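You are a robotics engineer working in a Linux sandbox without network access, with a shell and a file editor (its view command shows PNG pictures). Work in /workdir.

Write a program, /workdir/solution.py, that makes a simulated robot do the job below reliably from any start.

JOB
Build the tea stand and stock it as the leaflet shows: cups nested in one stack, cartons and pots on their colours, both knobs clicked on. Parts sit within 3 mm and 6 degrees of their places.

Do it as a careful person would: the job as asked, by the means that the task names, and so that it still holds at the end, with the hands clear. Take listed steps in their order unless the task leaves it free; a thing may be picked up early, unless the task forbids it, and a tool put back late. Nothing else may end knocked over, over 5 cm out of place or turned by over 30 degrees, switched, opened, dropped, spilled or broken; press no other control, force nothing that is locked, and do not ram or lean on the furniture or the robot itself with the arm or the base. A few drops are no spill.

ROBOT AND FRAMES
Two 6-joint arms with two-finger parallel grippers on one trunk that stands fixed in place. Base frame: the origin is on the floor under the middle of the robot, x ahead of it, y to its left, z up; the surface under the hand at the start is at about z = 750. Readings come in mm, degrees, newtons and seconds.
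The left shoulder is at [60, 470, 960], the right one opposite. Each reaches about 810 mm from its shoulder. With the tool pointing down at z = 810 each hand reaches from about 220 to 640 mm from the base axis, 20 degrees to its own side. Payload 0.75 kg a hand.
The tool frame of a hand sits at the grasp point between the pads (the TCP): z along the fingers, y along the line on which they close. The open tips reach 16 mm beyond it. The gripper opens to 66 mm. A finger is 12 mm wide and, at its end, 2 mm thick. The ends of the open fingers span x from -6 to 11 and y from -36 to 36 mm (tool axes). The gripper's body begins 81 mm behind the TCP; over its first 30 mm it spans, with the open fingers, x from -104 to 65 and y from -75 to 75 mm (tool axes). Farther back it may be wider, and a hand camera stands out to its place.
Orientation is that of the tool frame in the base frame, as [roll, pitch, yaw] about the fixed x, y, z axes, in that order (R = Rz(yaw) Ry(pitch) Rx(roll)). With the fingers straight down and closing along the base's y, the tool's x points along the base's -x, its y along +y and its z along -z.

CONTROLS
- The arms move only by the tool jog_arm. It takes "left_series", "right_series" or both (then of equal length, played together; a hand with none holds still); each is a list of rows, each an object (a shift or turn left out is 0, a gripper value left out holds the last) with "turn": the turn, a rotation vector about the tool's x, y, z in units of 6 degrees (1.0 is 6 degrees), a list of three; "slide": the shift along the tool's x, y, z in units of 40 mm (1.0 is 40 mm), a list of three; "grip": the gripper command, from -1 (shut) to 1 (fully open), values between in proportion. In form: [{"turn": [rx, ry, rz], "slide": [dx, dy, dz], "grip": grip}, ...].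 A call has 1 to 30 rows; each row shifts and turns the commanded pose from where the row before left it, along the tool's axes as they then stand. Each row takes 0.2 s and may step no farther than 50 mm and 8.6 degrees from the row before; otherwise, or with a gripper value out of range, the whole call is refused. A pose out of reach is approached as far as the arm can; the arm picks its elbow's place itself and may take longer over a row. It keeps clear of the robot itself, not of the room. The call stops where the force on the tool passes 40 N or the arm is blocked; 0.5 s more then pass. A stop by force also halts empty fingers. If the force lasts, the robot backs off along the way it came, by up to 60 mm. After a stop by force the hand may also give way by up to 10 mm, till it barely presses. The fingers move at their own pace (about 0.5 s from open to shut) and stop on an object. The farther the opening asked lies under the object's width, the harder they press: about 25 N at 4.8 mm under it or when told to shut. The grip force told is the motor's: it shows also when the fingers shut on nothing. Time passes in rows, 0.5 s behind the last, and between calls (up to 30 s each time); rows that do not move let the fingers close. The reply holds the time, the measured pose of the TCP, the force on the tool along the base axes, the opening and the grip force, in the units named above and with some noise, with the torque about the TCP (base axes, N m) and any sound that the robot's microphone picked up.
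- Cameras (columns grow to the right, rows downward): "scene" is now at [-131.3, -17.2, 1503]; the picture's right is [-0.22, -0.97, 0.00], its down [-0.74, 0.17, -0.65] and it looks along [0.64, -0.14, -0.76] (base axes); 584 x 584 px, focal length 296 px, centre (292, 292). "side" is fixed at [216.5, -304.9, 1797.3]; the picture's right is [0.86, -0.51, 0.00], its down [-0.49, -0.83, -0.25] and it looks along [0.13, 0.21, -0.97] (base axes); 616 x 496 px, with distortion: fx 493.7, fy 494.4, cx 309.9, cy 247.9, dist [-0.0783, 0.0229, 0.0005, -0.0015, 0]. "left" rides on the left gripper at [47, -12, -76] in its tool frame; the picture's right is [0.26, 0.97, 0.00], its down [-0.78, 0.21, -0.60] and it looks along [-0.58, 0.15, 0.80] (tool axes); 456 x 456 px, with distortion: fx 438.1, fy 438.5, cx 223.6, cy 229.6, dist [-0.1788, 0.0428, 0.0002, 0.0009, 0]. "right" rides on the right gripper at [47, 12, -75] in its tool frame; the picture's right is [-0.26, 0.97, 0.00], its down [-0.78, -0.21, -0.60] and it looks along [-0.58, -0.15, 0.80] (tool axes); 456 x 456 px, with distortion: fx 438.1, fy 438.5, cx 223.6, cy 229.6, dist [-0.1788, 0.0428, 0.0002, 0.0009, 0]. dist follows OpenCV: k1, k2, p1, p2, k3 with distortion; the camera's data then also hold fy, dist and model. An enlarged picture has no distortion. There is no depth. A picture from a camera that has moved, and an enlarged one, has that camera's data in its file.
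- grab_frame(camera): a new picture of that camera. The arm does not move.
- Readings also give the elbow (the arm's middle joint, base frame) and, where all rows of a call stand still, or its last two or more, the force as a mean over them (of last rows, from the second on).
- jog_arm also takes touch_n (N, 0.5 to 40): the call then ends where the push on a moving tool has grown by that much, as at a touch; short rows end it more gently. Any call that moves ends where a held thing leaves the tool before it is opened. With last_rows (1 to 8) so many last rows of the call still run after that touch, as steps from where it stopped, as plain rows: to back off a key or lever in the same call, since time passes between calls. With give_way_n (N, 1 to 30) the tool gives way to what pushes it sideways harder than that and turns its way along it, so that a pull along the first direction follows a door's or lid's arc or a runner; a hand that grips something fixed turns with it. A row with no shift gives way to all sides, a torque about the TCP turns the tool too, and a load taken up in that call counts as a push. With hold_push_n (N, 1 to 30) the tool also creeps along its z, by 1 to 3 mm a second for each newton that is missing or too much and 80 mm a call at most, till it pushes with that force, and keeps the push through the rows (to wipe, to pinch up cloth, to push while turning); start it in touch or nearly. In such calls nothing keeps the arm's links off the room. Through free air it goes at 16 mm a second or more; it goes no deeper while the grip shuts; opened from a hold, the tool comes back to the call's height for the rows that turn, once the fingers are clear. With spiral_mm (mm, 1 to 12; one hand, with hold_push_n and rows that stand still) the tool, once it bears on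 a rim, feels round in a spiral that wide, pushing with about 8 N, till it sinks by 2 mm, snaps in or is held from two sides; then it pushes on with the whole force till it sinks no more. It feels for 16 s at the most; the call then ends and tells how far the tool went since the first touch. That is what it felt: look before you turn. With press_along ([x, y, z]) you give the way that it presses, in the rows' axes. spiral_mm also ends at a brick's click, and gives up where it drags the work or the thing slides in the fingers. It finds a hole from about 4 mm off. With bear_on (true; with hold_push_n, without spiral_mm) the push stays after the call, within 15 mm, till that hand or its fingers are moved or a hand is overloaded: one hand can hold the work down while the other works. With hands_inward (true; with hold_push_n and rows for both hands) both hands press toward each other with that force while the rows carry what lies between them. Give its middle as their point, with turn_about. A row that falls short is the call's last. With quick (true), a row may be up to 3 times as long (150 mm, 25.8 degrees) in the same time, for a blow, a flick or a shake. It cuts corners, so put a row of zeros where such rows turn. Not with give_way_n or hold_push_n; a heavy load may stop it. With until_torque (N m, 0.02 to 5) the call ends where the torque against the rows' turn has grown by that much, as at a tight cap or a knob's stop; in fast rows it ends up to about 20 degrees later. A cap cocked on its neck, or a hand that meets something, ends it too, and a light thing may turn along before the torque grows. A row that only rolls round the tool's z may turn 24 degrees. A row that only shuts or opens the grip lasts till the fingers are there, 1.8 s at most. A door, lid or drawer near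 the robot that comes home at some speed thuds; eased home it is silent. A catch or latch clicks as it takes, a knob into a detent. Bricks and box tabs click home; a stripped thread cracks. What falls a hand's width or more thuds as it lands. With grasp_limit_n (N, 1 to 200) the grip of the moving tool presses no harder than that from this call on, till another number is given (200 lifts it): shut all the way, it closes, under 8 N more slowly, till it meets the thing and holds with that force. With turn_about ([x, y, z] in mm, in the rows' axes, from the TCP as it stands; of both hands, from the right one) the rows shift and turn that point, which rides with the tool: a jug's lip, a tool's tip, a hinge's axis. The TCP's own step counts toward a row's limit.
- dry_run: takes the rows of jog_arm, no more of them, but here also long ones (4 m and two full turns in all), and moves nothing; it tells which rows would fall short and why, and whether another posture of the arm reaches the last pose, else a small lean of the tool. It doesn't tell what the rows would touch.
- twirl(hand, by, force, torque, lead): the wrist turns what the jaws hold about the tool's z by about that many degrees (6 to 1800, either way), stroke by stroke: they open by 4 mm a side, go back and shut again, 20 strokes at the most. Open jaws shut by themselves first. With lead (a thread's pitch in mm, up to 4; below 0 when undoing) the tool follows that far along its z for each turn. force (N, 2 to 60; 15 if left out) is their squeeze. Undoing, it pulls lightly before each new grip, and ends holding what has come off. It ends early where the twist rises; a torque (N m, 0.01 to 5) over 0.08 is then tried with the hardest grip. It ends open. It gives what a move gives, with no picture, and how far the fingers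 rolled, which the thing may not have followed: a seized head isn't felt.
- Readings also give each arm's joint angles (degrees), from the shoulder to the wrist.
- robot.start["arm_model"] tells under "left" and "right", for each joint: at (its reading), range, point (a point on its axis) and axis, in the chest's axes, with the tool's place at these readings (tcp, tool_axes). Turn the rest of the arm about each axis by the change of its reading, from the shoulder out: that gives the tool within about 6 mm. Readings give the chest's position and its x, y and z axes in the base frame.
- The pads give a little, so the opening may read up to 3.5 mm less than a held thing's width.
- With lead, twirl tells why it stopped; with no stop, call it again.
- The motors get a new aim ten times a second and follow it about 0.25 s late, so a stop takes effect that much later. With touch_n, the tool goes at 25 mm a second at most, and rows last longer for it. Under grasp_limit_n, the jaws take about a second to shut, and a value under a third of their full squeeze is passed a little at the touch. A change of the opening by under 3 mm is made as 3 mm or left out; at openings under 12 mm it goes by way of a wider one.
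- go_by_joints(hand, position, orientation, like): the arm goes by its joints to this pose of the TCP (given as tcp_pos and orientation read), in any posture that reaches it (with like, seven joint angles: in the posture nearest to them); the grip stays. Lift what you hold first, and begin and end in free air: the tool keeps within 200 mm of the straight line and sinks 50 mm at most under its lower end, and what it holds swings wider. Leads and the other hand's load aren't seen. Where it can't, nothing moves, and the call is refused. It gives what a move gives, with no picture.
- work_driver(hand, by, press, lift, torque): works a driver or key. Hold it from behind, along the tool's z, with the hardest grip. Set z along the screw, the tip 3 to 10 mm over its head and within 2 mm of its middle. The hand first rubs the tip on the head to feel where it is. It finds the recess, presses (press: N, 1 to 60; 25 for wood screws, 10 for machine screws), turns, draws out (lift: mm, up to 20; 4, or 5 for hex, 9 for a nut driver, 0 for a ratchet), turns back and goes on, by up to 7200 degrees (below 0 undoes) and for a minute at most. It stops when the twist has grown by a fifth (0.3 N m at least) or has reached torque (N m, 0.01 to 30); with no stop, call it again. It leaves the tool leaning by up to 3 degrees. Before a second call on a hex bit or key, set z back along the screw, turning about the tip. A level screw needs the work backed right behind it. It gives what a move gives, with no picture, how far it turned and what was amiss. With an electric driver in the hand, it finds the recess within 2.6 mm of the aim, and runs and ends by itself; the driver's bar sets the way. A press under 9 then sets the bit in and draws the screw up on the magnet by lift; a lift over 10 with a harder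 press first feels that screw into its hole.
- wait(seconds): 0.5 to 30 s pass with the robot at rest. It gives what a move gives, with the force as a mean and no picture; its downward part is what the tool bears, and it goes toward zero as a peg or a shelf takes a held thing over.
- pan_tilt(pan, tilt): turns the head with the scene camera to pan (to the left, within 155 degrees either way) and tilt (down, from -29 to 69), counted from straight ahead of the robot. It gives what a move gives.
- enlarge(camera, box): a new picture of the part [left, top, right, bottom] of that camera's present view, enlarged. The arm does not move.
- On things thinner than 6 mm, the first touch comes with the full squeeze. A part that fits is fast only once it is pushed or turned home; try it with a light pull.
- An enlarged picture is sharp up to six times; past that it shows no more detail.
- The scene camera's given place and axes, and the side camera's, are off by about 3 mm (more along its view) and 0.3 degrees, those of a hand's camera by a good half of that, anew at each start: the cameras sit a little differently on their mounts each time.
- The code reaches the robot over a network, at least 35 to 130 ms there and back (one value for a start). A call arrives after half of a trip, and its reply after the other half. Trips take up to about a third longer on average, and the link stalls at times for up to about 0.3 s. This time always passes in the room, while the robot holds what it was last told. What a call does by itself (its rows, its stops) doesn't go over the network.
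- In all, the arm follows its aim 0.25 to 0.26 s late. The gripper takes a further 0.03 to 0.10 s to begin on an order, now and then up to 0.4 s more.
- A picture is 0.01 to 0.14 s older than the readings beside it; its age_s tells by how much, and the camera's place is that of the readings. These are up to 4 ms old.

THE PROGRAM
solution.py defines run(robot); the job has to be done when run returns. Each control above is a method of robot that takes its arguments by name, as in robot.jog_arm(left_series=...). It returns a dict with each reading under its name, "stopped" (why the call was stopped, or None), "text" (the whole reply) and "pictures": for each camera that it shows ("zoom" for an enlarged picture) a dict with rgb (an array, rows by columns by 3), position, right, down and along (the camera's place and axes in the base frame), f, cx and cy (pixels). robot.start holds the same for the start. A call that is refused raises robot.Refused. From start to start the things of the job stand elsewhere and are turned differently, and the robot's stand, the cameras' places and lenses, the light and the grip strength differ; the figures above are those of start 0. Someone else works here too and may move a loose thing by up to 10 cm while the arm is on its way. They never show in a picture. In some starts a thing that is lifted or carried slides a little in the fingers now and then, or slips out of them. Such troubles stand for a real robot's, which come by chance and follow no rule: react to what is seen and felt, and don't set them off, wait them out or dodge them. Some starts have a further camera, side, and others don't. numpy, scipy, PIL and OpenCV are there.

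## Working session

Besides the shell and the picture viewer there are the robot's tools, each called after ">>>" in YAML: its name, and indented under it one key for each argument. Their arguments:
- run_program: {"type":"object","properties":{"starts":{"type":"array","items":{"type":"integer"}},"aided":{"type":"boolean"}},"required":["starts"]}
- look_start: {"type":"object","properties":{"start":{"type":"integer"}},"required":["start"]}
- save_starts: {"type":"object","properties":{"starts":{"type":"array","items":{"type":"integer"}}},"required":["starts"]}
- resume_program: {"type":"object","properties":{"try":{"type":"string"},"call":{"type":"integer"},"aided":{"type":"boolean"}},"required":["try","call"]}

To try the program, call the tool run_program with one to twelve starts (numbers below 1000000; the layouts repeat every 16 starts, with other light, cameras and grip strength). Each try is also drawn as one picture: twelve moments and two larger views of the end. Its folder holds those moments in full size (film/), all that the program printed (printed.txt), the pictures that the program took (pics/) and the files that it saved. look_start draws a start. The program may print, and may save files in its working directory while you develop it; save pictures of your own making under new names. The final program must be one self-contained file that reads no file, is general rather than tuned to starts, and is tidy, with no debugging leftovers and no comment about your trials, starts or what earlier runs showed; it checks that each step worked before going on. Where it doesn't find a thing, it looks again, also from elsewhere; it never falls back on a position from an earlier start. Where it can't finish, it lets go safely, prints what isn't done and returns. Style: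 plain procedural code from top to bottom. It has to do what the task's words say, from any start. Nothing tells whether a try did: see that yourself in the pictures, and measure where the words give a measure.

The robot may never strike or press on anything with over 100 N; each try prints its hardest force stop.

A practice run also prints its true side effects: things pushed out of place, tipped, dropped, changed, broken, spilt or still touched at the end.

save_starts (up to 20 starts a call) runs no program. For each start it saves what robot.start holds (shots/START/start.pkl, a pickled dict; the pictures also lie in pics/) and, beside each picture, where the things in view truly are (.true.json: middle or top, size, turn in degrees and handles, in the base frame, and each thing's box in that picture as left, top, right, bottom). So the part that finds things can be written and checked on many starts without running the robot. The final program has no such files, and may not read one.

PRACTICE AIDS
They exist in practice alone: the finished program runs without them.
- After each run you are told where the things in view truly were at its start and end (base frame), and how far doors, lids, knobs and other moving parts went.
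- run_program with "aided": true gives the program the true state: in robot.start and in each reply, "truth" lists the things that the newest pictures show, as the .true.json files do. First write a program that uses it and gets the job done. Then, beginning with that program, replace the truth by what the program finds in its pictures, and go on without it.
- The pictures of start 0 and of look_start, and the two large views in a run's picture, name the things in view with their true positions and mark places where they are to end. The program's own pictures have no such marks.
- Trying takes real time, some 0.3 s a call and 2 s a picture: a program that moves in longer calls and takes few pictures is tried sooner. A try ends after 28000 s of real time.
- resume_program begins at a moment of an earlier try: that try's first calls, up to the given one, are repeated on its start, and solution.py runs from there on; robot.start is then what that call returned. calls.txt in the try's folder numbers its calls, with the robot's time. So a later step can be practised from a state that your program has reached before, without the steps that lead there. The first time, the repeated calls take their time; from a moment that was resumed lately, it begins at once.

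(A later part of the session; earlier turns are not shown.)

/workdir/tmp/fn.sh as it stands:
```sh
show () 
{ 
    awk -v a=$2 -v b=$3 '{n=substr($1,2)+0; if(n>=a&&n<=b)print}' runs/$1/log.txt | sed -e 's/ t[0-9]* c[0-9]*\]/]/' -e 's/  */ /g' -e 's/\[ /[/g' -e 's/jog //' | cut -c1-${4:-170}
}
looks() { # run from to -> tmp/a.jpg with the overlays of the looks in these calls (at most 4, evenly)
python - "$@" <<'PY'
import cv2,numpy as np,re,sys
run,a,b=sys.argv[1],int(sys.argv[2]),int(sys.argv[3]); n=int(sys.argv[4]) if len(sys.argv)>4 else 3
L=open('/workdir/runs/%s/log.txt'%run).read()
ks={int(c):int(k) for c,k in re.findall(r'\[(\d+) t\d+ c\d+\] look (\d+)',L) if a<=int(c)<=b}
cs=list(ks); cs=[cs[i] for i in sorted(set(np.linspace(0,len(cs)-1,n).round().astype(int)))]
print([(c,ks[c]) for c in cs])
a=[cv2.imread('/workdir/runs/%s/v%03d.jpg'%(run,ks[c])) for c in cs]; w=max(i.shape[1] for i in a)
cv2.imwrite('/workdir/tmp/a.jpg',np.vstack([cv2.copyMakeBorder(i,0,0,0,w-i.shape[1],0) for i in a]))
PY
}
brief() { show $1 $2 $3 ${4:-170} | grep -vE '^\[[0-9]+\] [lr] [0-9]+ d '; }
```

View /workdir/tmp/b.jpg

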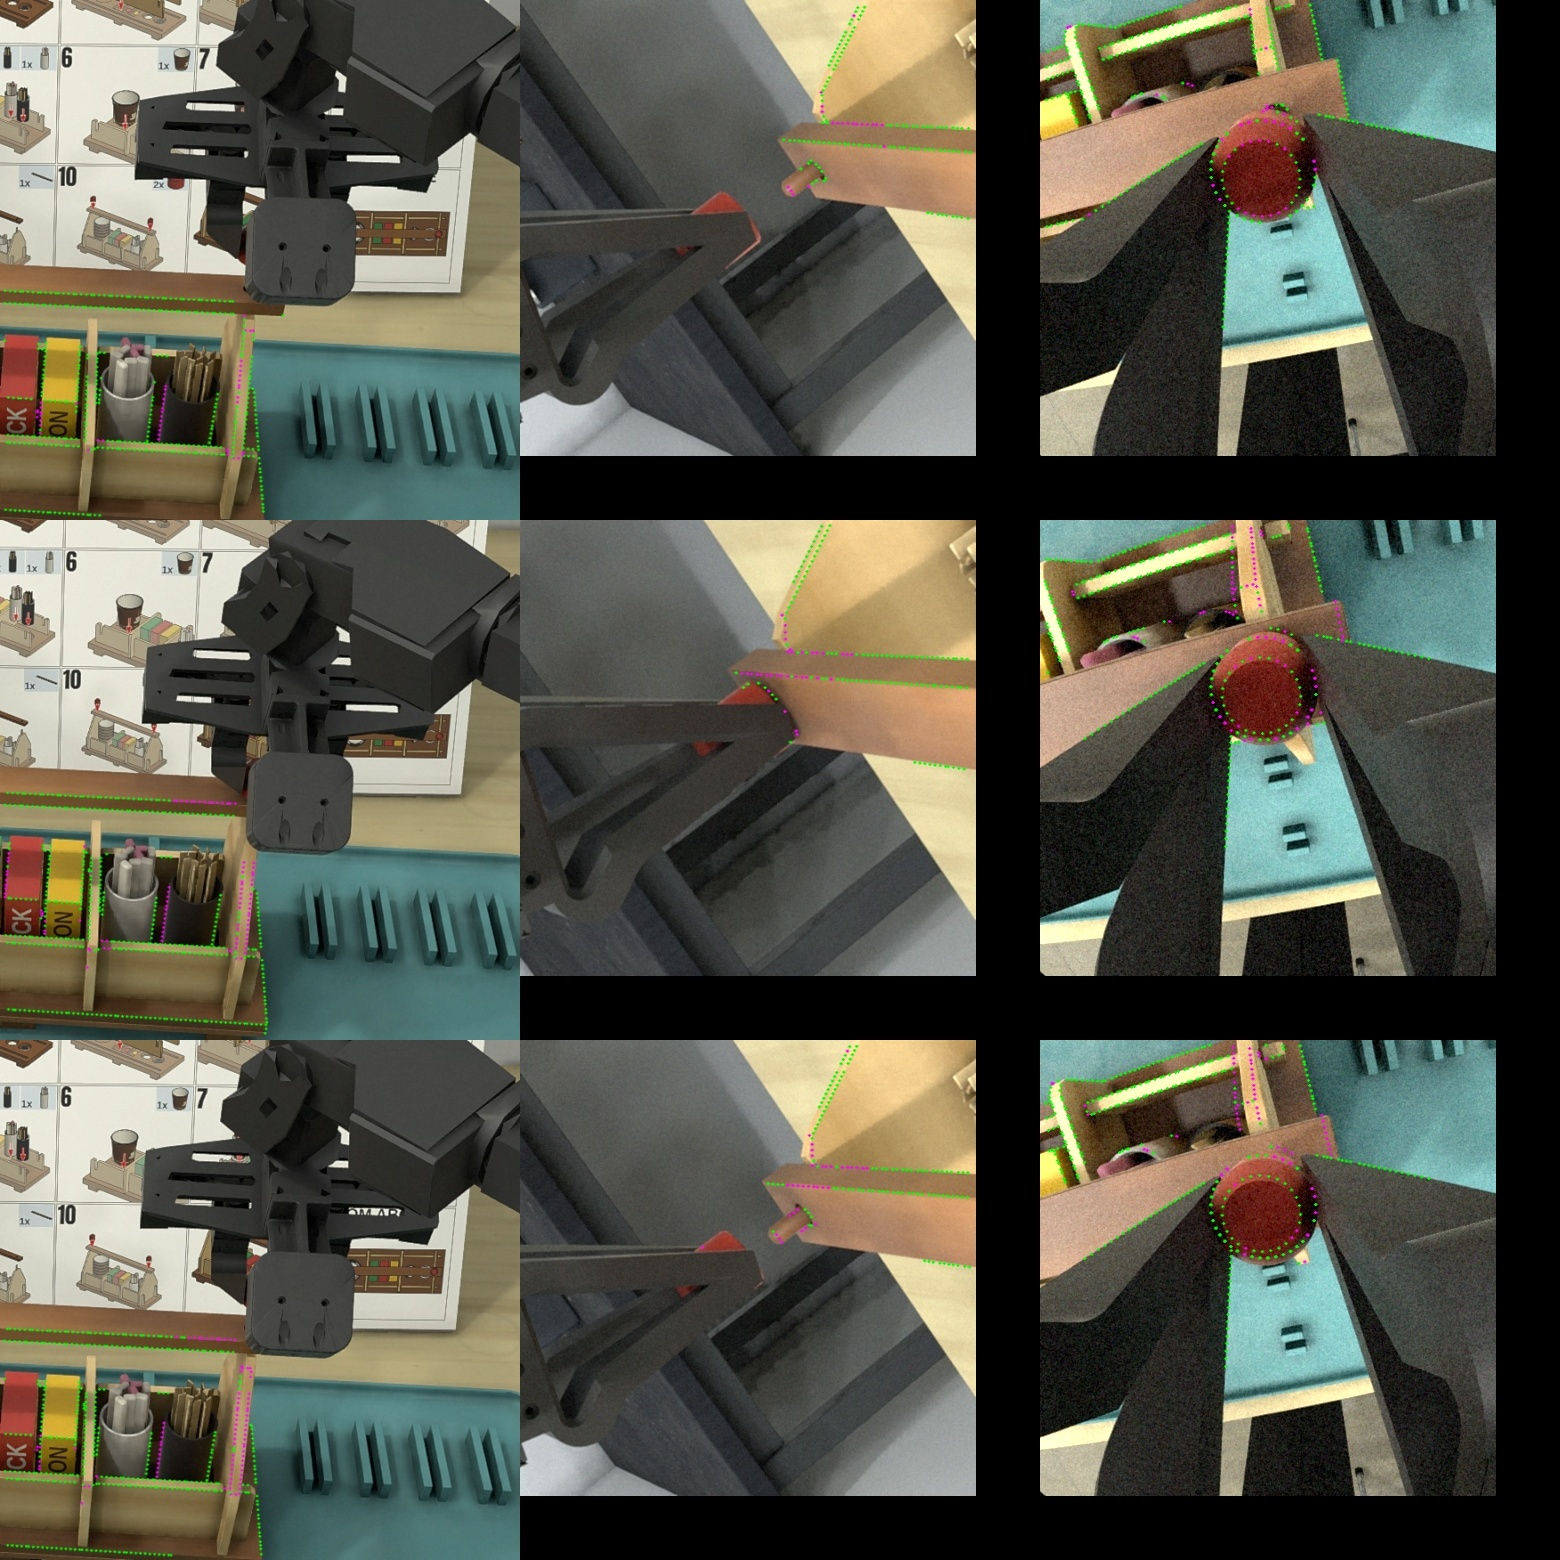

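View /workdir/tmp/a.jpg

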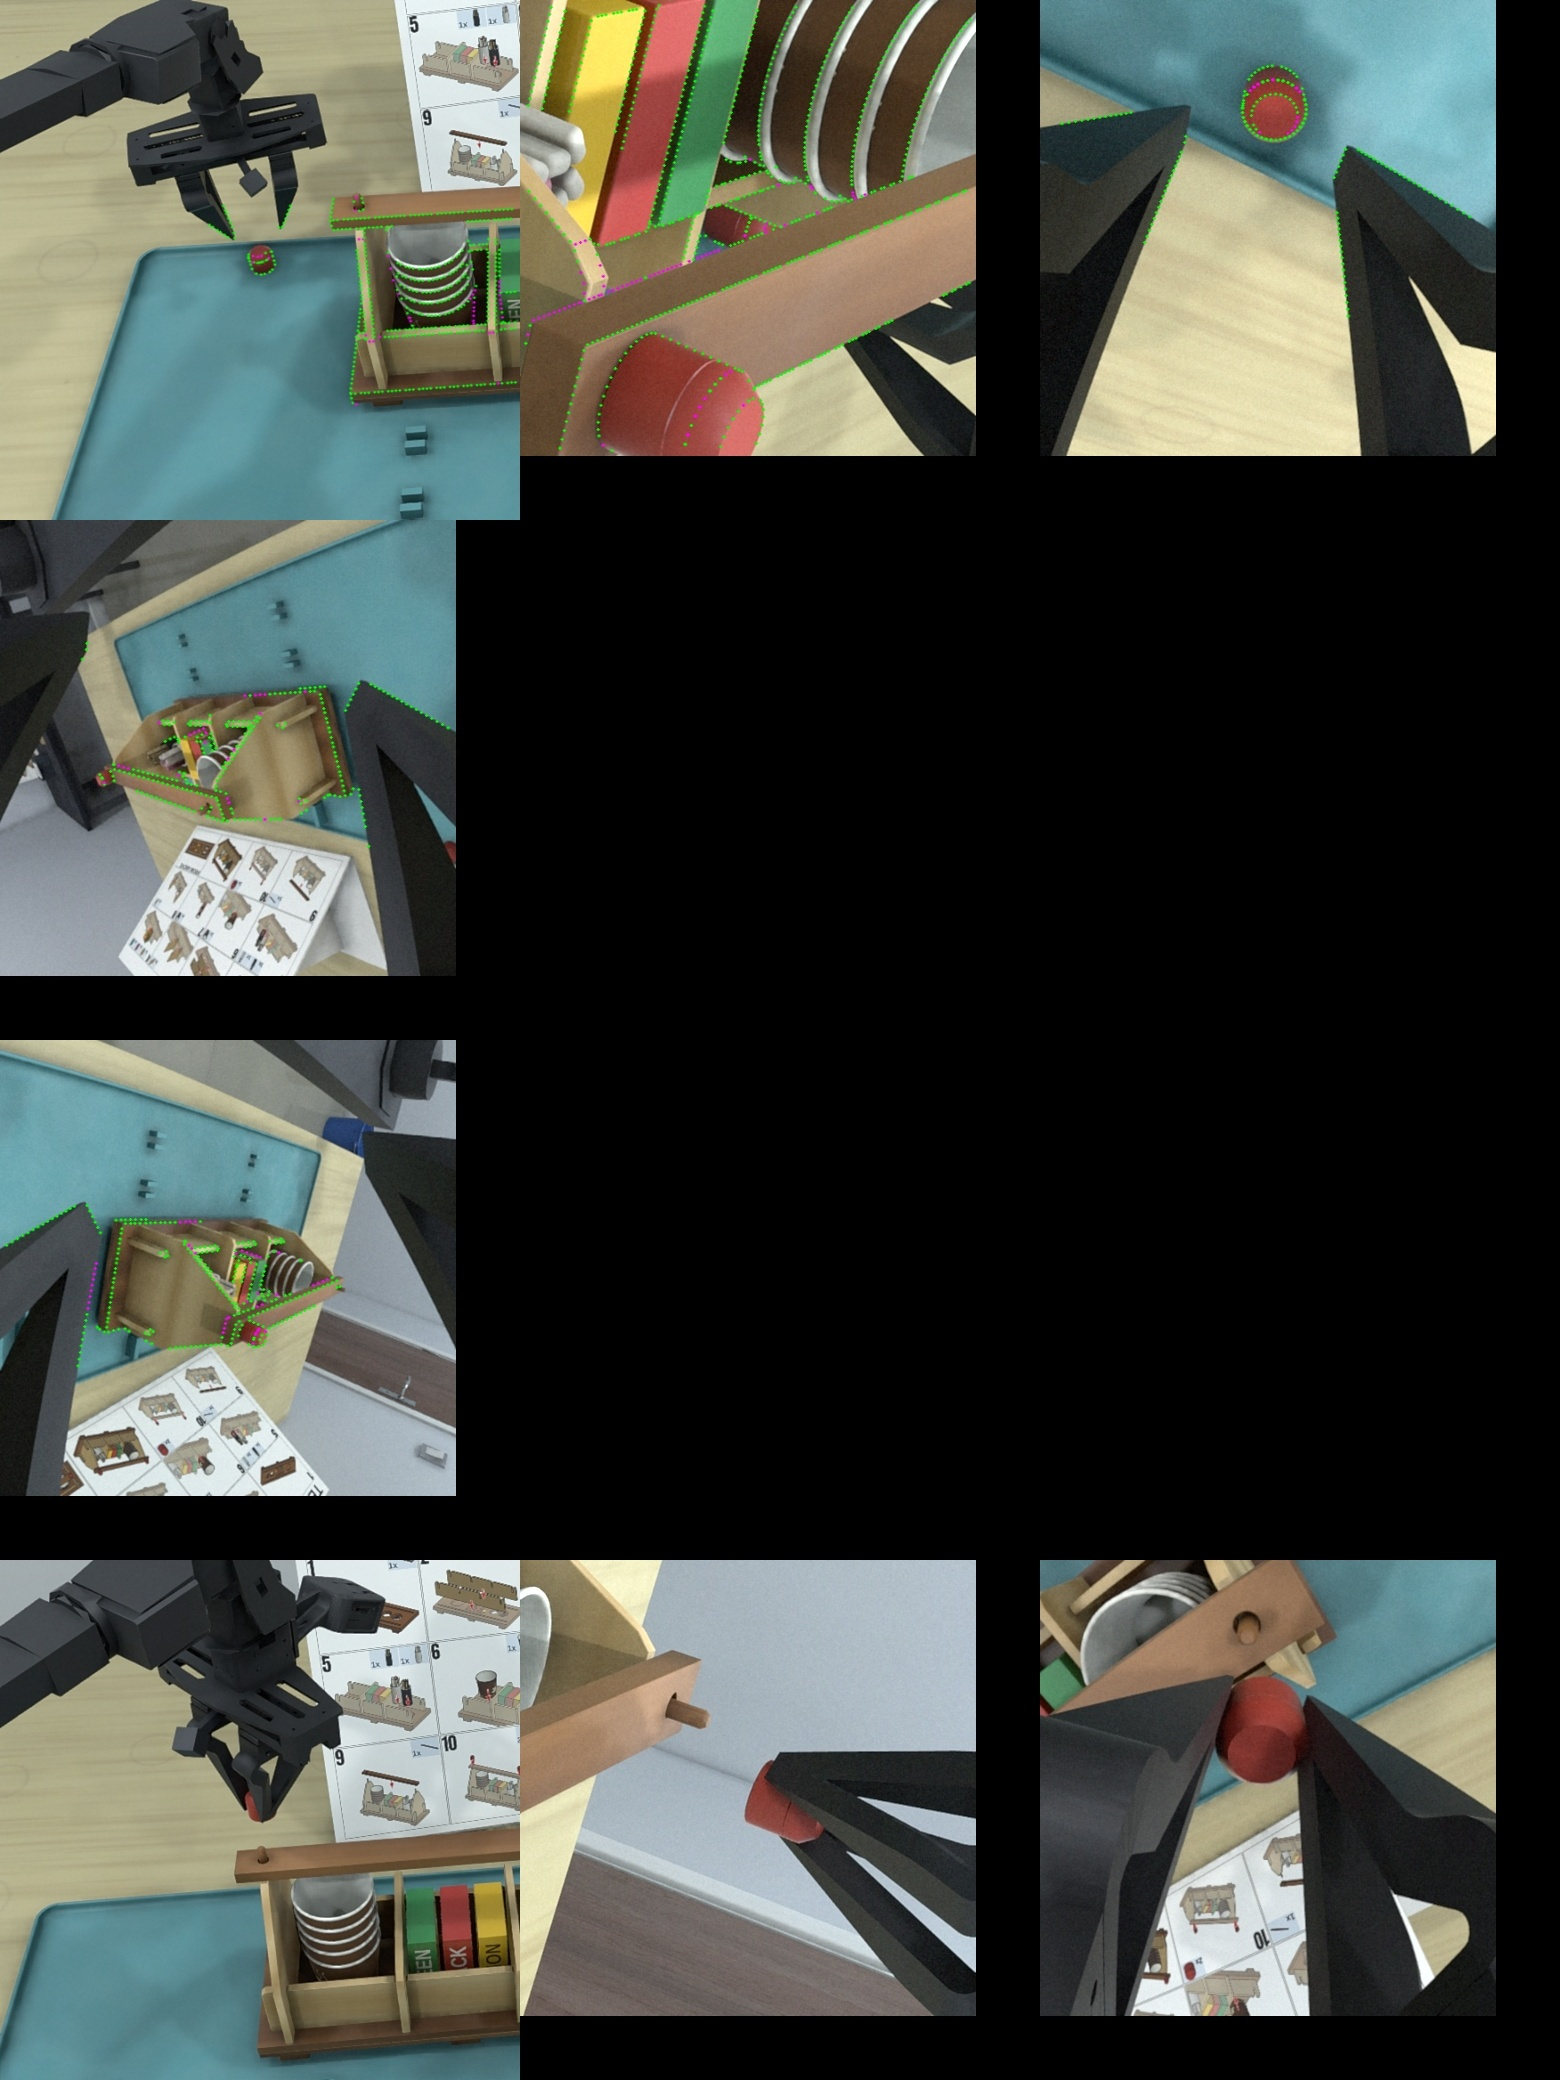

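```bash
cd /workdir; cat tmp/stat.py; python tmp/stat.py 036 | cut -c1-200; grep -h "STOP" runs/036*/log.txt | sed 's/.*STOP//' | cut -c1-260 | sed 's/row [0-9]*/row N/' | sed 's/\[.*//' | sort | uniq -c
```

```text
import glob,re,sys,collections
S=collections.defaultdict(list)
for pre in sys.argv[1:]:
  for d in sorted(glob.glob('runs/%s*'%pre)):
    kind=None;cur=''
    for l in open(d+'/log.txt'):
        m=re.search(r'\] PLAN (\w+) ',l)
        if m: kind=m.group(1); kind={'green':'carton','red':'carton','yellow':'carton','white':'pot','black':'pot'}.get(kind,kind); kind='relay' if 'RELAY' in l else kind; cur=''
        if 'RUB True' in l: cur+='R'
        if 'RUB False' in l: cur+='r'
        if ' ENTER' in l: cur+='.'
        if '] SEAT' in l and kind: S[kind].append(cur+('' if 'True' in l else '!'))
for k,v in S.items(): print(k,len(v),' '.join(v))
wall 20 . . . . . . . . . . . . . . . . . .R. . .
relay 21 . . . . . . . . .. . . . . . . . . .. . . .
divider 19 . . . . ...R.......! ...R........ . . . ......r....! ......r..............! . . . . R. . . R.
carton 22 R. . R. r.r.r.. . . R. . . . . . . . . . . . R. r.. . .
pot 16 . . . . . . . . . .r.r.....r...! .r.r.....r.... . . . . .
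cup 38 . . . . . . . . . . ... . . . . . .. . .. . . . . . . . . . . . . . . . . . . .
panel 10 . . . . . . . . . .
rail 5 . . . . .
knob 13 . . . ! ..........! .! .. ..........! ........... . . .r.r.r.r.r.r.r.r.r.! .r.r.r.r.r.r.r.r.r..
      2  stopped in row N (left hand): the force on the tool passed its limit at 40 N (the readings are from after the stop); the commanded pose is now the measured one 
      2  stopped in row N (left hand): the held thing left the tool; the commanded pose is now the measured one 
      1  stopped in row N (right hand): the force on the tool passed its limit at 40 N (the readings are from after the stop); the commanded pose is now the measured one 
```

```bash
cd /workdir; . tmp/fn.sh; grep -l "left the tool" runs/*/log.txt; grep -H "left the tool" runs/*/log.txt | sed -e 's/  */ /g' | cut -c1-150; grep -H "SLIDE" runs/036*/log.txt | sed -e 's/  */ /g' -e 's/runs.036_//' -e 's/log.txt://'| cut -c1-150; grep -H "PICK.*False" runs/03*/log.txt | cut -c1-100
```

```text
runs/036_start19/log.txt
runs/036_start31/log.txt
runs/036_start19/log.txt:[1527 t1700 c345] jog l 1 d [ 0.9 -0.3 45.2] mv [-1.7 -2.1 0.9] off [0. 0. 0.] w 0.0 F [1 0 0] STOP stopped in row 1 (left ha
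runs/036_start31/log.txt:[1488 t1554 c314] jog l 1 d [-0.7 0.7 41.3] mv [-1.1 0.5 32.3] off [0. 0. 0.] w 0.0 F [0 0 0] STOP stopped in row 5 (left han
start17/[61 t113 c41] look 14 s0.89 l0.74 r0.51 corr 0.4 SLIDE [-0.3 3.7 3.1 5.6 1.5 -1.2] 0.24[48, 21, 35] at POOR [('rail', (0.24), 425)]
start17/[454 t635 c184] look 85 s0.78 l0.52 r0.55 corr 0.2 SLIDE [ 2.5 -0.5 1.1 -0.4 -3.4 -0.4] 0.78[0, 74, 9] at [ 2.81 -0.54 23.37 -0.52 -4.28 -0.03
start17/[489 t665 c190] look 88 s0.77 l0.49 r0.00 corr 0.2 SLIDE [ 4.6 -0.5 3. -0.2 -6.8 -0.4] 0.84[0, 71, 0] at [ 1.92 0.05 23.54 0.33 -5.91 -0.48] P
start17/[534 t702 c197] look 92 s0.68 l0.47 r0.00 corr 0.1 SLIDE [ 2.6 -0. 1.3 0.1 -4.2 -0.1] 0.79[0, 64, 0] at [ 2.34 0.22 23.87 -0.35 -4.42 0.23] PO
start17/[630 t781 c214] look 100 s0.61 l0.40 r0.00 corr 0.0 SLIDE [ 3.1 0.1 1.4 0.2 -3.9 -0.2] 0.67[0, 60, 0] at [ 2.33 -0.35 24.25 -0.97 -5.92 -0.2 ]
start18/[60 t114 c40] look 14 s0.96 l0.94 r0.90 corr 0.2 SLIDE [-0.3 -0. 2.5 -0.3 -0.3 0.3] 0.93[177, 101, 136] at 
start18/[729 t778 c196] look 80 s0.81 l0.87 r0.72 corr 1.2 SLIDE [ 0.8 1.3 2.9 0.4 -0.3 -0.2] 0.51[4, 54, 26] at [ 0.32 2.52 3.96 0.89 -0.15 -0.11] PO
start18/[935 t980 c229] look 102 s0.97 r0.85 l0.94 corr 0.1 SLIDE [ 3.4 0. 1.1 -0.4 -3.1 -0.3] 0.96[29, 82, 91] at POOR [('near wall', (0.39), 36)]
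start18/[1001 t1050 c240] look 110 s0.97 l0.83 r0.89 corr 0.2 SLIDE [ 4.4 -0.9 2. -1. -5.1 -0.3] 0.96[18, 98, 144] at 
start18/[1062 t1117 c249] look 117 s0.94 r0.88 l0.88 corr 0.4 SLIDE [ 3.3 1. -1.3 1.4 -2.2 0.7] 0.87[13, 59, 97] at POOR [('green carton', (0.43), 23)
start18/[1119 t1171 c258] look 123 s0.95 r0.93 l0.81 corr 0.3 SLIDE [ 2.9 0.2 0. -0.1 -2.6 -0.1] 0.86[14, 88, 81] at 
start19/[850 t946 c199] look 96 s0.94 r0.85 l0.70 corr 0.2 SLIDE [ 1.1 1.7 -1.5 1.3 -0.4 -0.3] 0.71[36, 82, 56] at 
start19/[1107 t1228 c256] look 132 s0.90 r0.86 l0.91 corr 0.3 SLIDE [ 5.1 0.2 0.6 0.1 -4. 0.1] 0.94[39, 81, 128] at POOR [('cup 5', (0.43), 42)]
start19/[1374 t1514 c301] look 160 s0.86 l0.90 r0.85 corr 0.2 SLIDE [-3.6 0.2 -0.3 0.2 1.6 -0.1] 0.90[40, 85, 65] at [-0.16 -0.23 -0.31 0.58 0.14 -0.1
start19/[1932 t2287 c595] look 250 s0.40 r0.00 l0.00 corr 0.1 SLIDE [-1.4 -0.4 -2.4 -0.4 -0.3 0.1] 0.62[13, 0, 0] at [-1.85 0.41 17.81 2.04 7.5 0.16] 
start20/[59 t108 c40] look 14 s0.97 r0.95 l0.84 corr 0.9 SLIDE [-0.5 2.6 1.4 20.9 0.5 -0.6] 0.95[171, 136, 163] at 
start23/[62 t115 c40] look 14 s0.97 l0.77 r0.72 corr 0.7 SLIDE [-0.1 0. 2.3 3.6 1.3 0.5] 0.64[206, 20, 32] at 
start23/[772 t832 c186] look 85 s0.95 r0.86 l0.88 corr 0.6 SLIDE [ 3.3 0.9 1.2 0.6 -2.1 0.2] 0.87[41, 78, 101] at 
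start23/[901 t965 c227] look 102 s0.97 r0.94 l0.84 corr 0.3 SLIDE [ 5. 0.7 1.2 0.4 -3.3 0.1] 0.87[40, 76, 131] at 
start23/[986 t1067 c245] look 118 s0.95 r0.86 l0.94 corr 0.3 SLIDE [ 3.6 0.8 0.4 0.9 -3. 0.4] 0.89[44, 63, 125] at 
start23/[1092 t1172 c266] look 130 s0.93 r0.78 l0.90 corr 0.2 SLIDE [ 2.8 -0.4 -1.2 -0.8 -1.5 -0.2] 0.84[37, 70, 121] at 
start24/[60 t113 c41] look 14 s0.96 r0.95 l0.85 corr 0.5 SLIDE [-0. 0.4 1.5 3. 0.8 -0.1] 0.95[191, 131, 80] at 
start24/[405 t496 c148] look 56 s0.94 l0.92 r0.77 corr 2.0 SLIDE [ 2.9 -0.2 0.5 -0.1 -0.5 0.1] 0.76[4, 89, 9] at [-5.3 2.91 78.68 0.36 -0.42 1.04] 
start25/[63 t114 c40] look 14 s0.98 r0.92 l0.88 corr 0.2 SLIDE [-1.1 1.3 0.7 10.9 0.6 -0.1] 0.98[165, 171, 77] at 
start25/[877 t972 c213] look 101 s0.95 r0.88 l0.97 corr 0.2 SLIDE [ 5.9 1.2 -0.1 1.3 -5. 0.4] 0.91[43, 95, 125] at 
start25/[947 t1037 c224] look 108 s0.96 r0.86 l0.86 corr 0.8 SLIDE [ 2.3 1.4 -0.8 1.2 -2. 0.1] 0.85[57, 82, 87] at 
start25/[1021 t1121 c248] look 117 s0.91 r0.81 l0.89 corr 1.4 SLIDE [ 4.2 0.9 0.1 0.6 -3.6 -0.1] 0.86[56, 74, 95] at 
start25/[1323 t1493 c390] look 157 s0.83 r0.82 l0.82 corr 0.3 SLIDE [ 1.4 -0.6 0.4 -0. -4.9 -0. ] 0.66[24, 41, 57] at POOR [('cup 4', (0.28), 67), ('c
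start26/[57 t106 c40] look 14 s0.96 l0.96 r0.56 corr 0.4 SLIDE [ -0.1 -3.5 3.1 -20.8 0.1 -0.4] 0.78[205, 131, 2] at 
start26/[1104 t1046 c240] look 118 s0.91 r0.87 l0.87 corr 0.2 SLIDE [ 4.3 0.2 0.2 0.2 -3.1 0.2] 0.90[35, 70, 94] at 
start26/[1170 t1104 c252] look 125 s0.95 r0.91 l0.77 corr 0.5 SLIDE [ 2.8 1.1 1. 1.1 -1.4 0.4] 0.80[50, 71, 61] at 
start26/[1222 t1155 c264] look 131 s0.93 r0.81 l0.74 corr 0.3 SLIDE [ 3. -0.4 1.3 -0.3 -2.2 -0.1] 0.77[13, 75, 66] at POOR [('green carton', (0.46), 2
start26/[1282 t1218 c273] look 138 s0.94 l0.90 r0.91 corr 0.3 SLIDE [ 4.8 0.1 1.4 0.1 -3.3 0.4] 0.93[14, 92, 105] at 
start26/[1342 t1280 c285] look 146 s0.93 r0.92 l0.90 corr 0.1 SLIDE [ 3.6 -0.2 -0.6 -0.2 -3.7 -0.1] 0.91[11, 85, 93] at 
start28/[60 t107 c40] look 14 s0.97 l0.95 r0.67 corr 0.4 SLIDE [ 0.1 2.5 4. 20.3 0.5 -0.9] 0.83[182, 141, 91] at 
start28/[871 t908 c212] look 99 s0.94 l0.78 r0.95 corr 0.1 SLIDE [ 5.2 0.4 2.4 0.4 -5.1 0.2] 0.91[29, 69, 151] at 
start28/[942 t973 c224] look 107 s0.97 r0.93 l0.84 corr 0.2 SLIDE [ 4.8 -0.3 0.4 -0.3 -4.4 -0. ] 0.88[46, 55, 103] at 
start28/[993 t1027 c234] look 114 s0.91 l0.83 r0.88 corr 1.2 SLIDE [ 3.3 0.7 -0.8 0.5 -2.7 0.2] 0.84[38, 80, 121] at POOR [('green carton', (0.29), 21
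start28/[1069 t1097 c245] look 123 s0.91 r0.87 l0.96 corr 0.2 SLIDE [ 1. -0.3 2.6 -0.2 -1.1 -0.1] 0.91[36, 64, 136] at [-0.56 -0.04 0.56 -0.1 -1.1 -0.
start28/[1105 t1136 c254] look 128 s0.90 l0.81 r0.90 corr 0.3 SLIDE [ 3.9 -0.2 0.1 -0.1 -2.7 -0. ] 0.95[33, 84, 143] at POOR [('green carton', (0.12),
start28/[1159 t1193 c265] look 135 s0.94 r0.92 l0.96 corr 0.2 SLIDE [ 4.4 1.1 0.5 1. -2.8 0.2] 0.91[42, 78, 94] at 
start28/[1268 t1308 c290] look 149 s0.92 r0.98 l0.95 corr 0.1 SLIDE [ 2.5 0.5 0.1 0.2 -2. -0.1] 0.95[38, 89, 127] at 
start28/[1321 t1362 c299] look 156 s0.92 l0.85 r0.95 corr 0.3 SLIDE [ 3.4 0.5 1.2 0.5 -2.8 0.3] 0.97[37, 88, 161] at POOR [('green carton', (0.1), 20)
start28/[1501 t1526 c328] look 174 s0.88 r0.89 l0.72 corr 0.3 SLIDE [-3.9 -0.2 -0.3 -0.2 2. 0.3] 0.81[23, 77, 37] at [-0.16 -0.16 -0.38 -1.3 -0.27 0.2
start28/[1584 t1604 c345] look 183 s0.91 l0.88 r0.92 corr 0.2 SLIDE [-4.1 0.2 -0.6 0.2 2.1 0. ] 0.89[46, 62, 69] at [-0.8 0.47 -0.75 0.68 0.46 0.2 ] 
start31/[59 t117 c44] look 14 s0.97 r0.90 l0.60 corr 0.5 SLIDE [-0.1 2.4 3.5 17.5 1.3 -0.3] 0.74[144, 134, 62] at 
start31/[267 t335 c96] look 38 s1.00 l0.80 r0.79 corr 0.1 SLIDE [-1.9 0.3 2.6 0.2 2.7 0. ] 0.89[129, 25, 31] at [-2.56 0.1 3.15 0.33 2.79 -0.13] 
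start31/[962 t1032 c218] look 117 s0.95 r0.91 l0.93 corr 0.1 SLIDE [ 5.9 0.6 2. 0.5 -3.8 0.1] 0.89[42, 78, 120] at 
start31/[1032 t1097 c233] look 124 s0.97 r0.86 l0.91 corr 0.2 SLIDE [ 4.2 1.5 1.5 1.4 -2.5 0.4] 0.90[49, 54, 150] at 
start31/[1086 t1148 c244] look 130 s0.96 r0.82 l0.88 corr 0.8 SLIDE [ 5.1 0.5 1.3 0.5 -3.6 0.2] 0.91[51, 67, 128] at 
runs/032_start6/log.txt:[831 t833 c188] PICK black pot False 52.4
runs/032_start6/log.txt:[878 t903 c199] PICK black pot False 52.0
runs/034_start0/log.txt:[872 t859 c35] PICK cup 2 False 66.0
runs/034_start0/log.txt:[954 t950 c56] PICK cup 5 False 52.3
runs/034_start0/log.txt:[965 t973 c62] PICK cup 4 False 66.0
runs/035_start0/log.txt:[864 t843 c26] PICK cup 2 False 65.7
runs/036_start17/log.txt:[61 t113 c46] PICK rail False 24.5
runs/036_start19/log.txt:[950 t1048 c217] PICK cup 3 False 66.0
runs/036_start19/log.txt:[1529 t1702 c345] PICK knob 2 False 0.0
runs/036_start19/log.txt:[1741 t2016 c491] PICK knob 2 False 37.7
runs/036_start23/log.txt:[939 t1007 c234] PICK cup 1 False 66.0
runs/036_start25/log.txt:[1376 t1574 c420] PICK cup 1 False 38.8
runs/036_start26/log.txt:[1384 t1329 c296] PICK cup 4 False 53.9
runs/036_start28/log.txt:[1800 t1869 c406] PICK knob 2 False 37.8
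runs/036_start31/log.txt:[914 t969 c208] PICK cup 4 False 65.9
runs/036_start31/log.txt:[1489 t1554 c314] PICK rail False 0.0
```

```bash
cd /workdir; . tmp/fn.sh; show 036_start31 1464 1492 150; looks 036_start31 1478 1530 3; ls runs/036_start31/ | head -8; ls runs/036_start31/film
```

```text
[1464] CHECKPOINT 16
[1464] PLAN rail rail left cost 3.0 at [20. 0. 10.] w24 along [0.51 -0.33 -0.79]
[1466] r 4 d [-2.6 1.3 48.5] mv [-3.2 -1.1 60.7] off [-3.1 -1.4 -2.2] w 65.9 F [-15 -13 -7] 
[1467] r 29 d [-125.9 -256.5 47.3] mv [-124.3 -258. 39.1] off [1.5 -1.6 -6.5] w 65.9 F [10 -1 1] 
[1468] r 2 d [0.4 0.1 -30.1] mv [-3. 1.2 -22.7] off [-1.6 -0.3 0.8] w 65.9 F [2 2 4] 
[1469] look 172 r0.90 corr 0.4 
[1472] l 20 d [197.8 100.2 -240.5] mv [199.6 96.6 -240. ] off [2. -9.8 -0.3] w 41.8 F [1 0 3] 
[1475] look 173 s1.00 r0.91 l0.68 corr 0.3 
[1476] l 1 d [-2.7 9.4 0.2] mv [-3.3 9.3 -4.3] off [1.5 -9.9 -4.7] w 41.8 F [4 1 -1] 
[1477] l 1 d [-0.8 -0.2 -14.1] mv [-0.1 1. -9.5] off [2.2 -9. 0.1] w 41.8 F [2 0 3] 
[1478] l 1 d [0.2 -1. -6.5] mv [-1.2 -0.8 -8.4] off [0.8 -8.9 -1.7] w 41.8 F [0 -1 3] 
[1479] l 1 d [1.3 0.1 -5.2] mv [1.4 1.4 -4.6] off [1. -7.8 -1. ] w 41.8 F [-1 0 4] 
[1480] l 1 d [-0.1 -1.4 -0.1] mv [-0.6 -1.1 -0.8] off [0.4 -7.5 -1.7] w 41.8 F [0 -1 4] 
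[1483] look 174 s0.99 r0.92 l0.98 corr 0.4 
[1484] l 1 d [0.1 -0.3 -6.3] mv [-2. -1.7 -8.1] off [-1.8 -9. -3.6] w 41.8 F [-6 -2 4] 
[1485] l 1 d [2.2 1.2 0. ] mv [1.3 0.7 -1.2] off [-2.8 -9.5 -4.8] w 41.8 F [-6 -2 4] 
[1486] l 1 d [0.6 0.2 -0. ] mv [0.5 0.1 0. ] off [-2.9 -9.6 -4.8] w 41.8 F [-9 -3 4] 
[1488] l 1 d [-0.7 0.7 41.3] mv [-1.1 0.5 32.3] off [0. 0. 0.] w 0.0 F [0 0 0] STOP stopped in row 5 (left hand): the held thing left the tool; the co
[1489] l 1 d [0.7 -0.1 12.8] mv [-1.4 -1. 5.4] off [-2.1 -0.7 -7.5] w 0.0 F [7 2 -6] 
[1489] PICK rail False 0.0
[1489] release 
[1491] l 1 d [-0.5 0.1 22.9] mv [-1.4 -0.4 20.6] off [-3. -1. -9.6] w 33.9 F [2 1 -6] 
[1491] CARRY False
[1492] l 1 d [-3. -1. -6.6] mv [-0.8 -0.3 -0.3] off [-0.8 -0.3 -3.3] w 33.9 F [3 1 -2] 
[(1483, 174), (1505, 179), (1524, 184)]
calls.txt
cp_00.pkl
cp_01.pkl
cp_02.pkl
cp_03.pkl
cp_04.pkl
cp_05.pkl
cp_06.pkl
00_0s.png
01_47s.png
02_129s.png
03_205s.png
04_314s.png
05_486s.png
06_745s.png
07_920s.png
08_1132s.png
09_1396s.png
10_1806s.png
11_2128s.png
```

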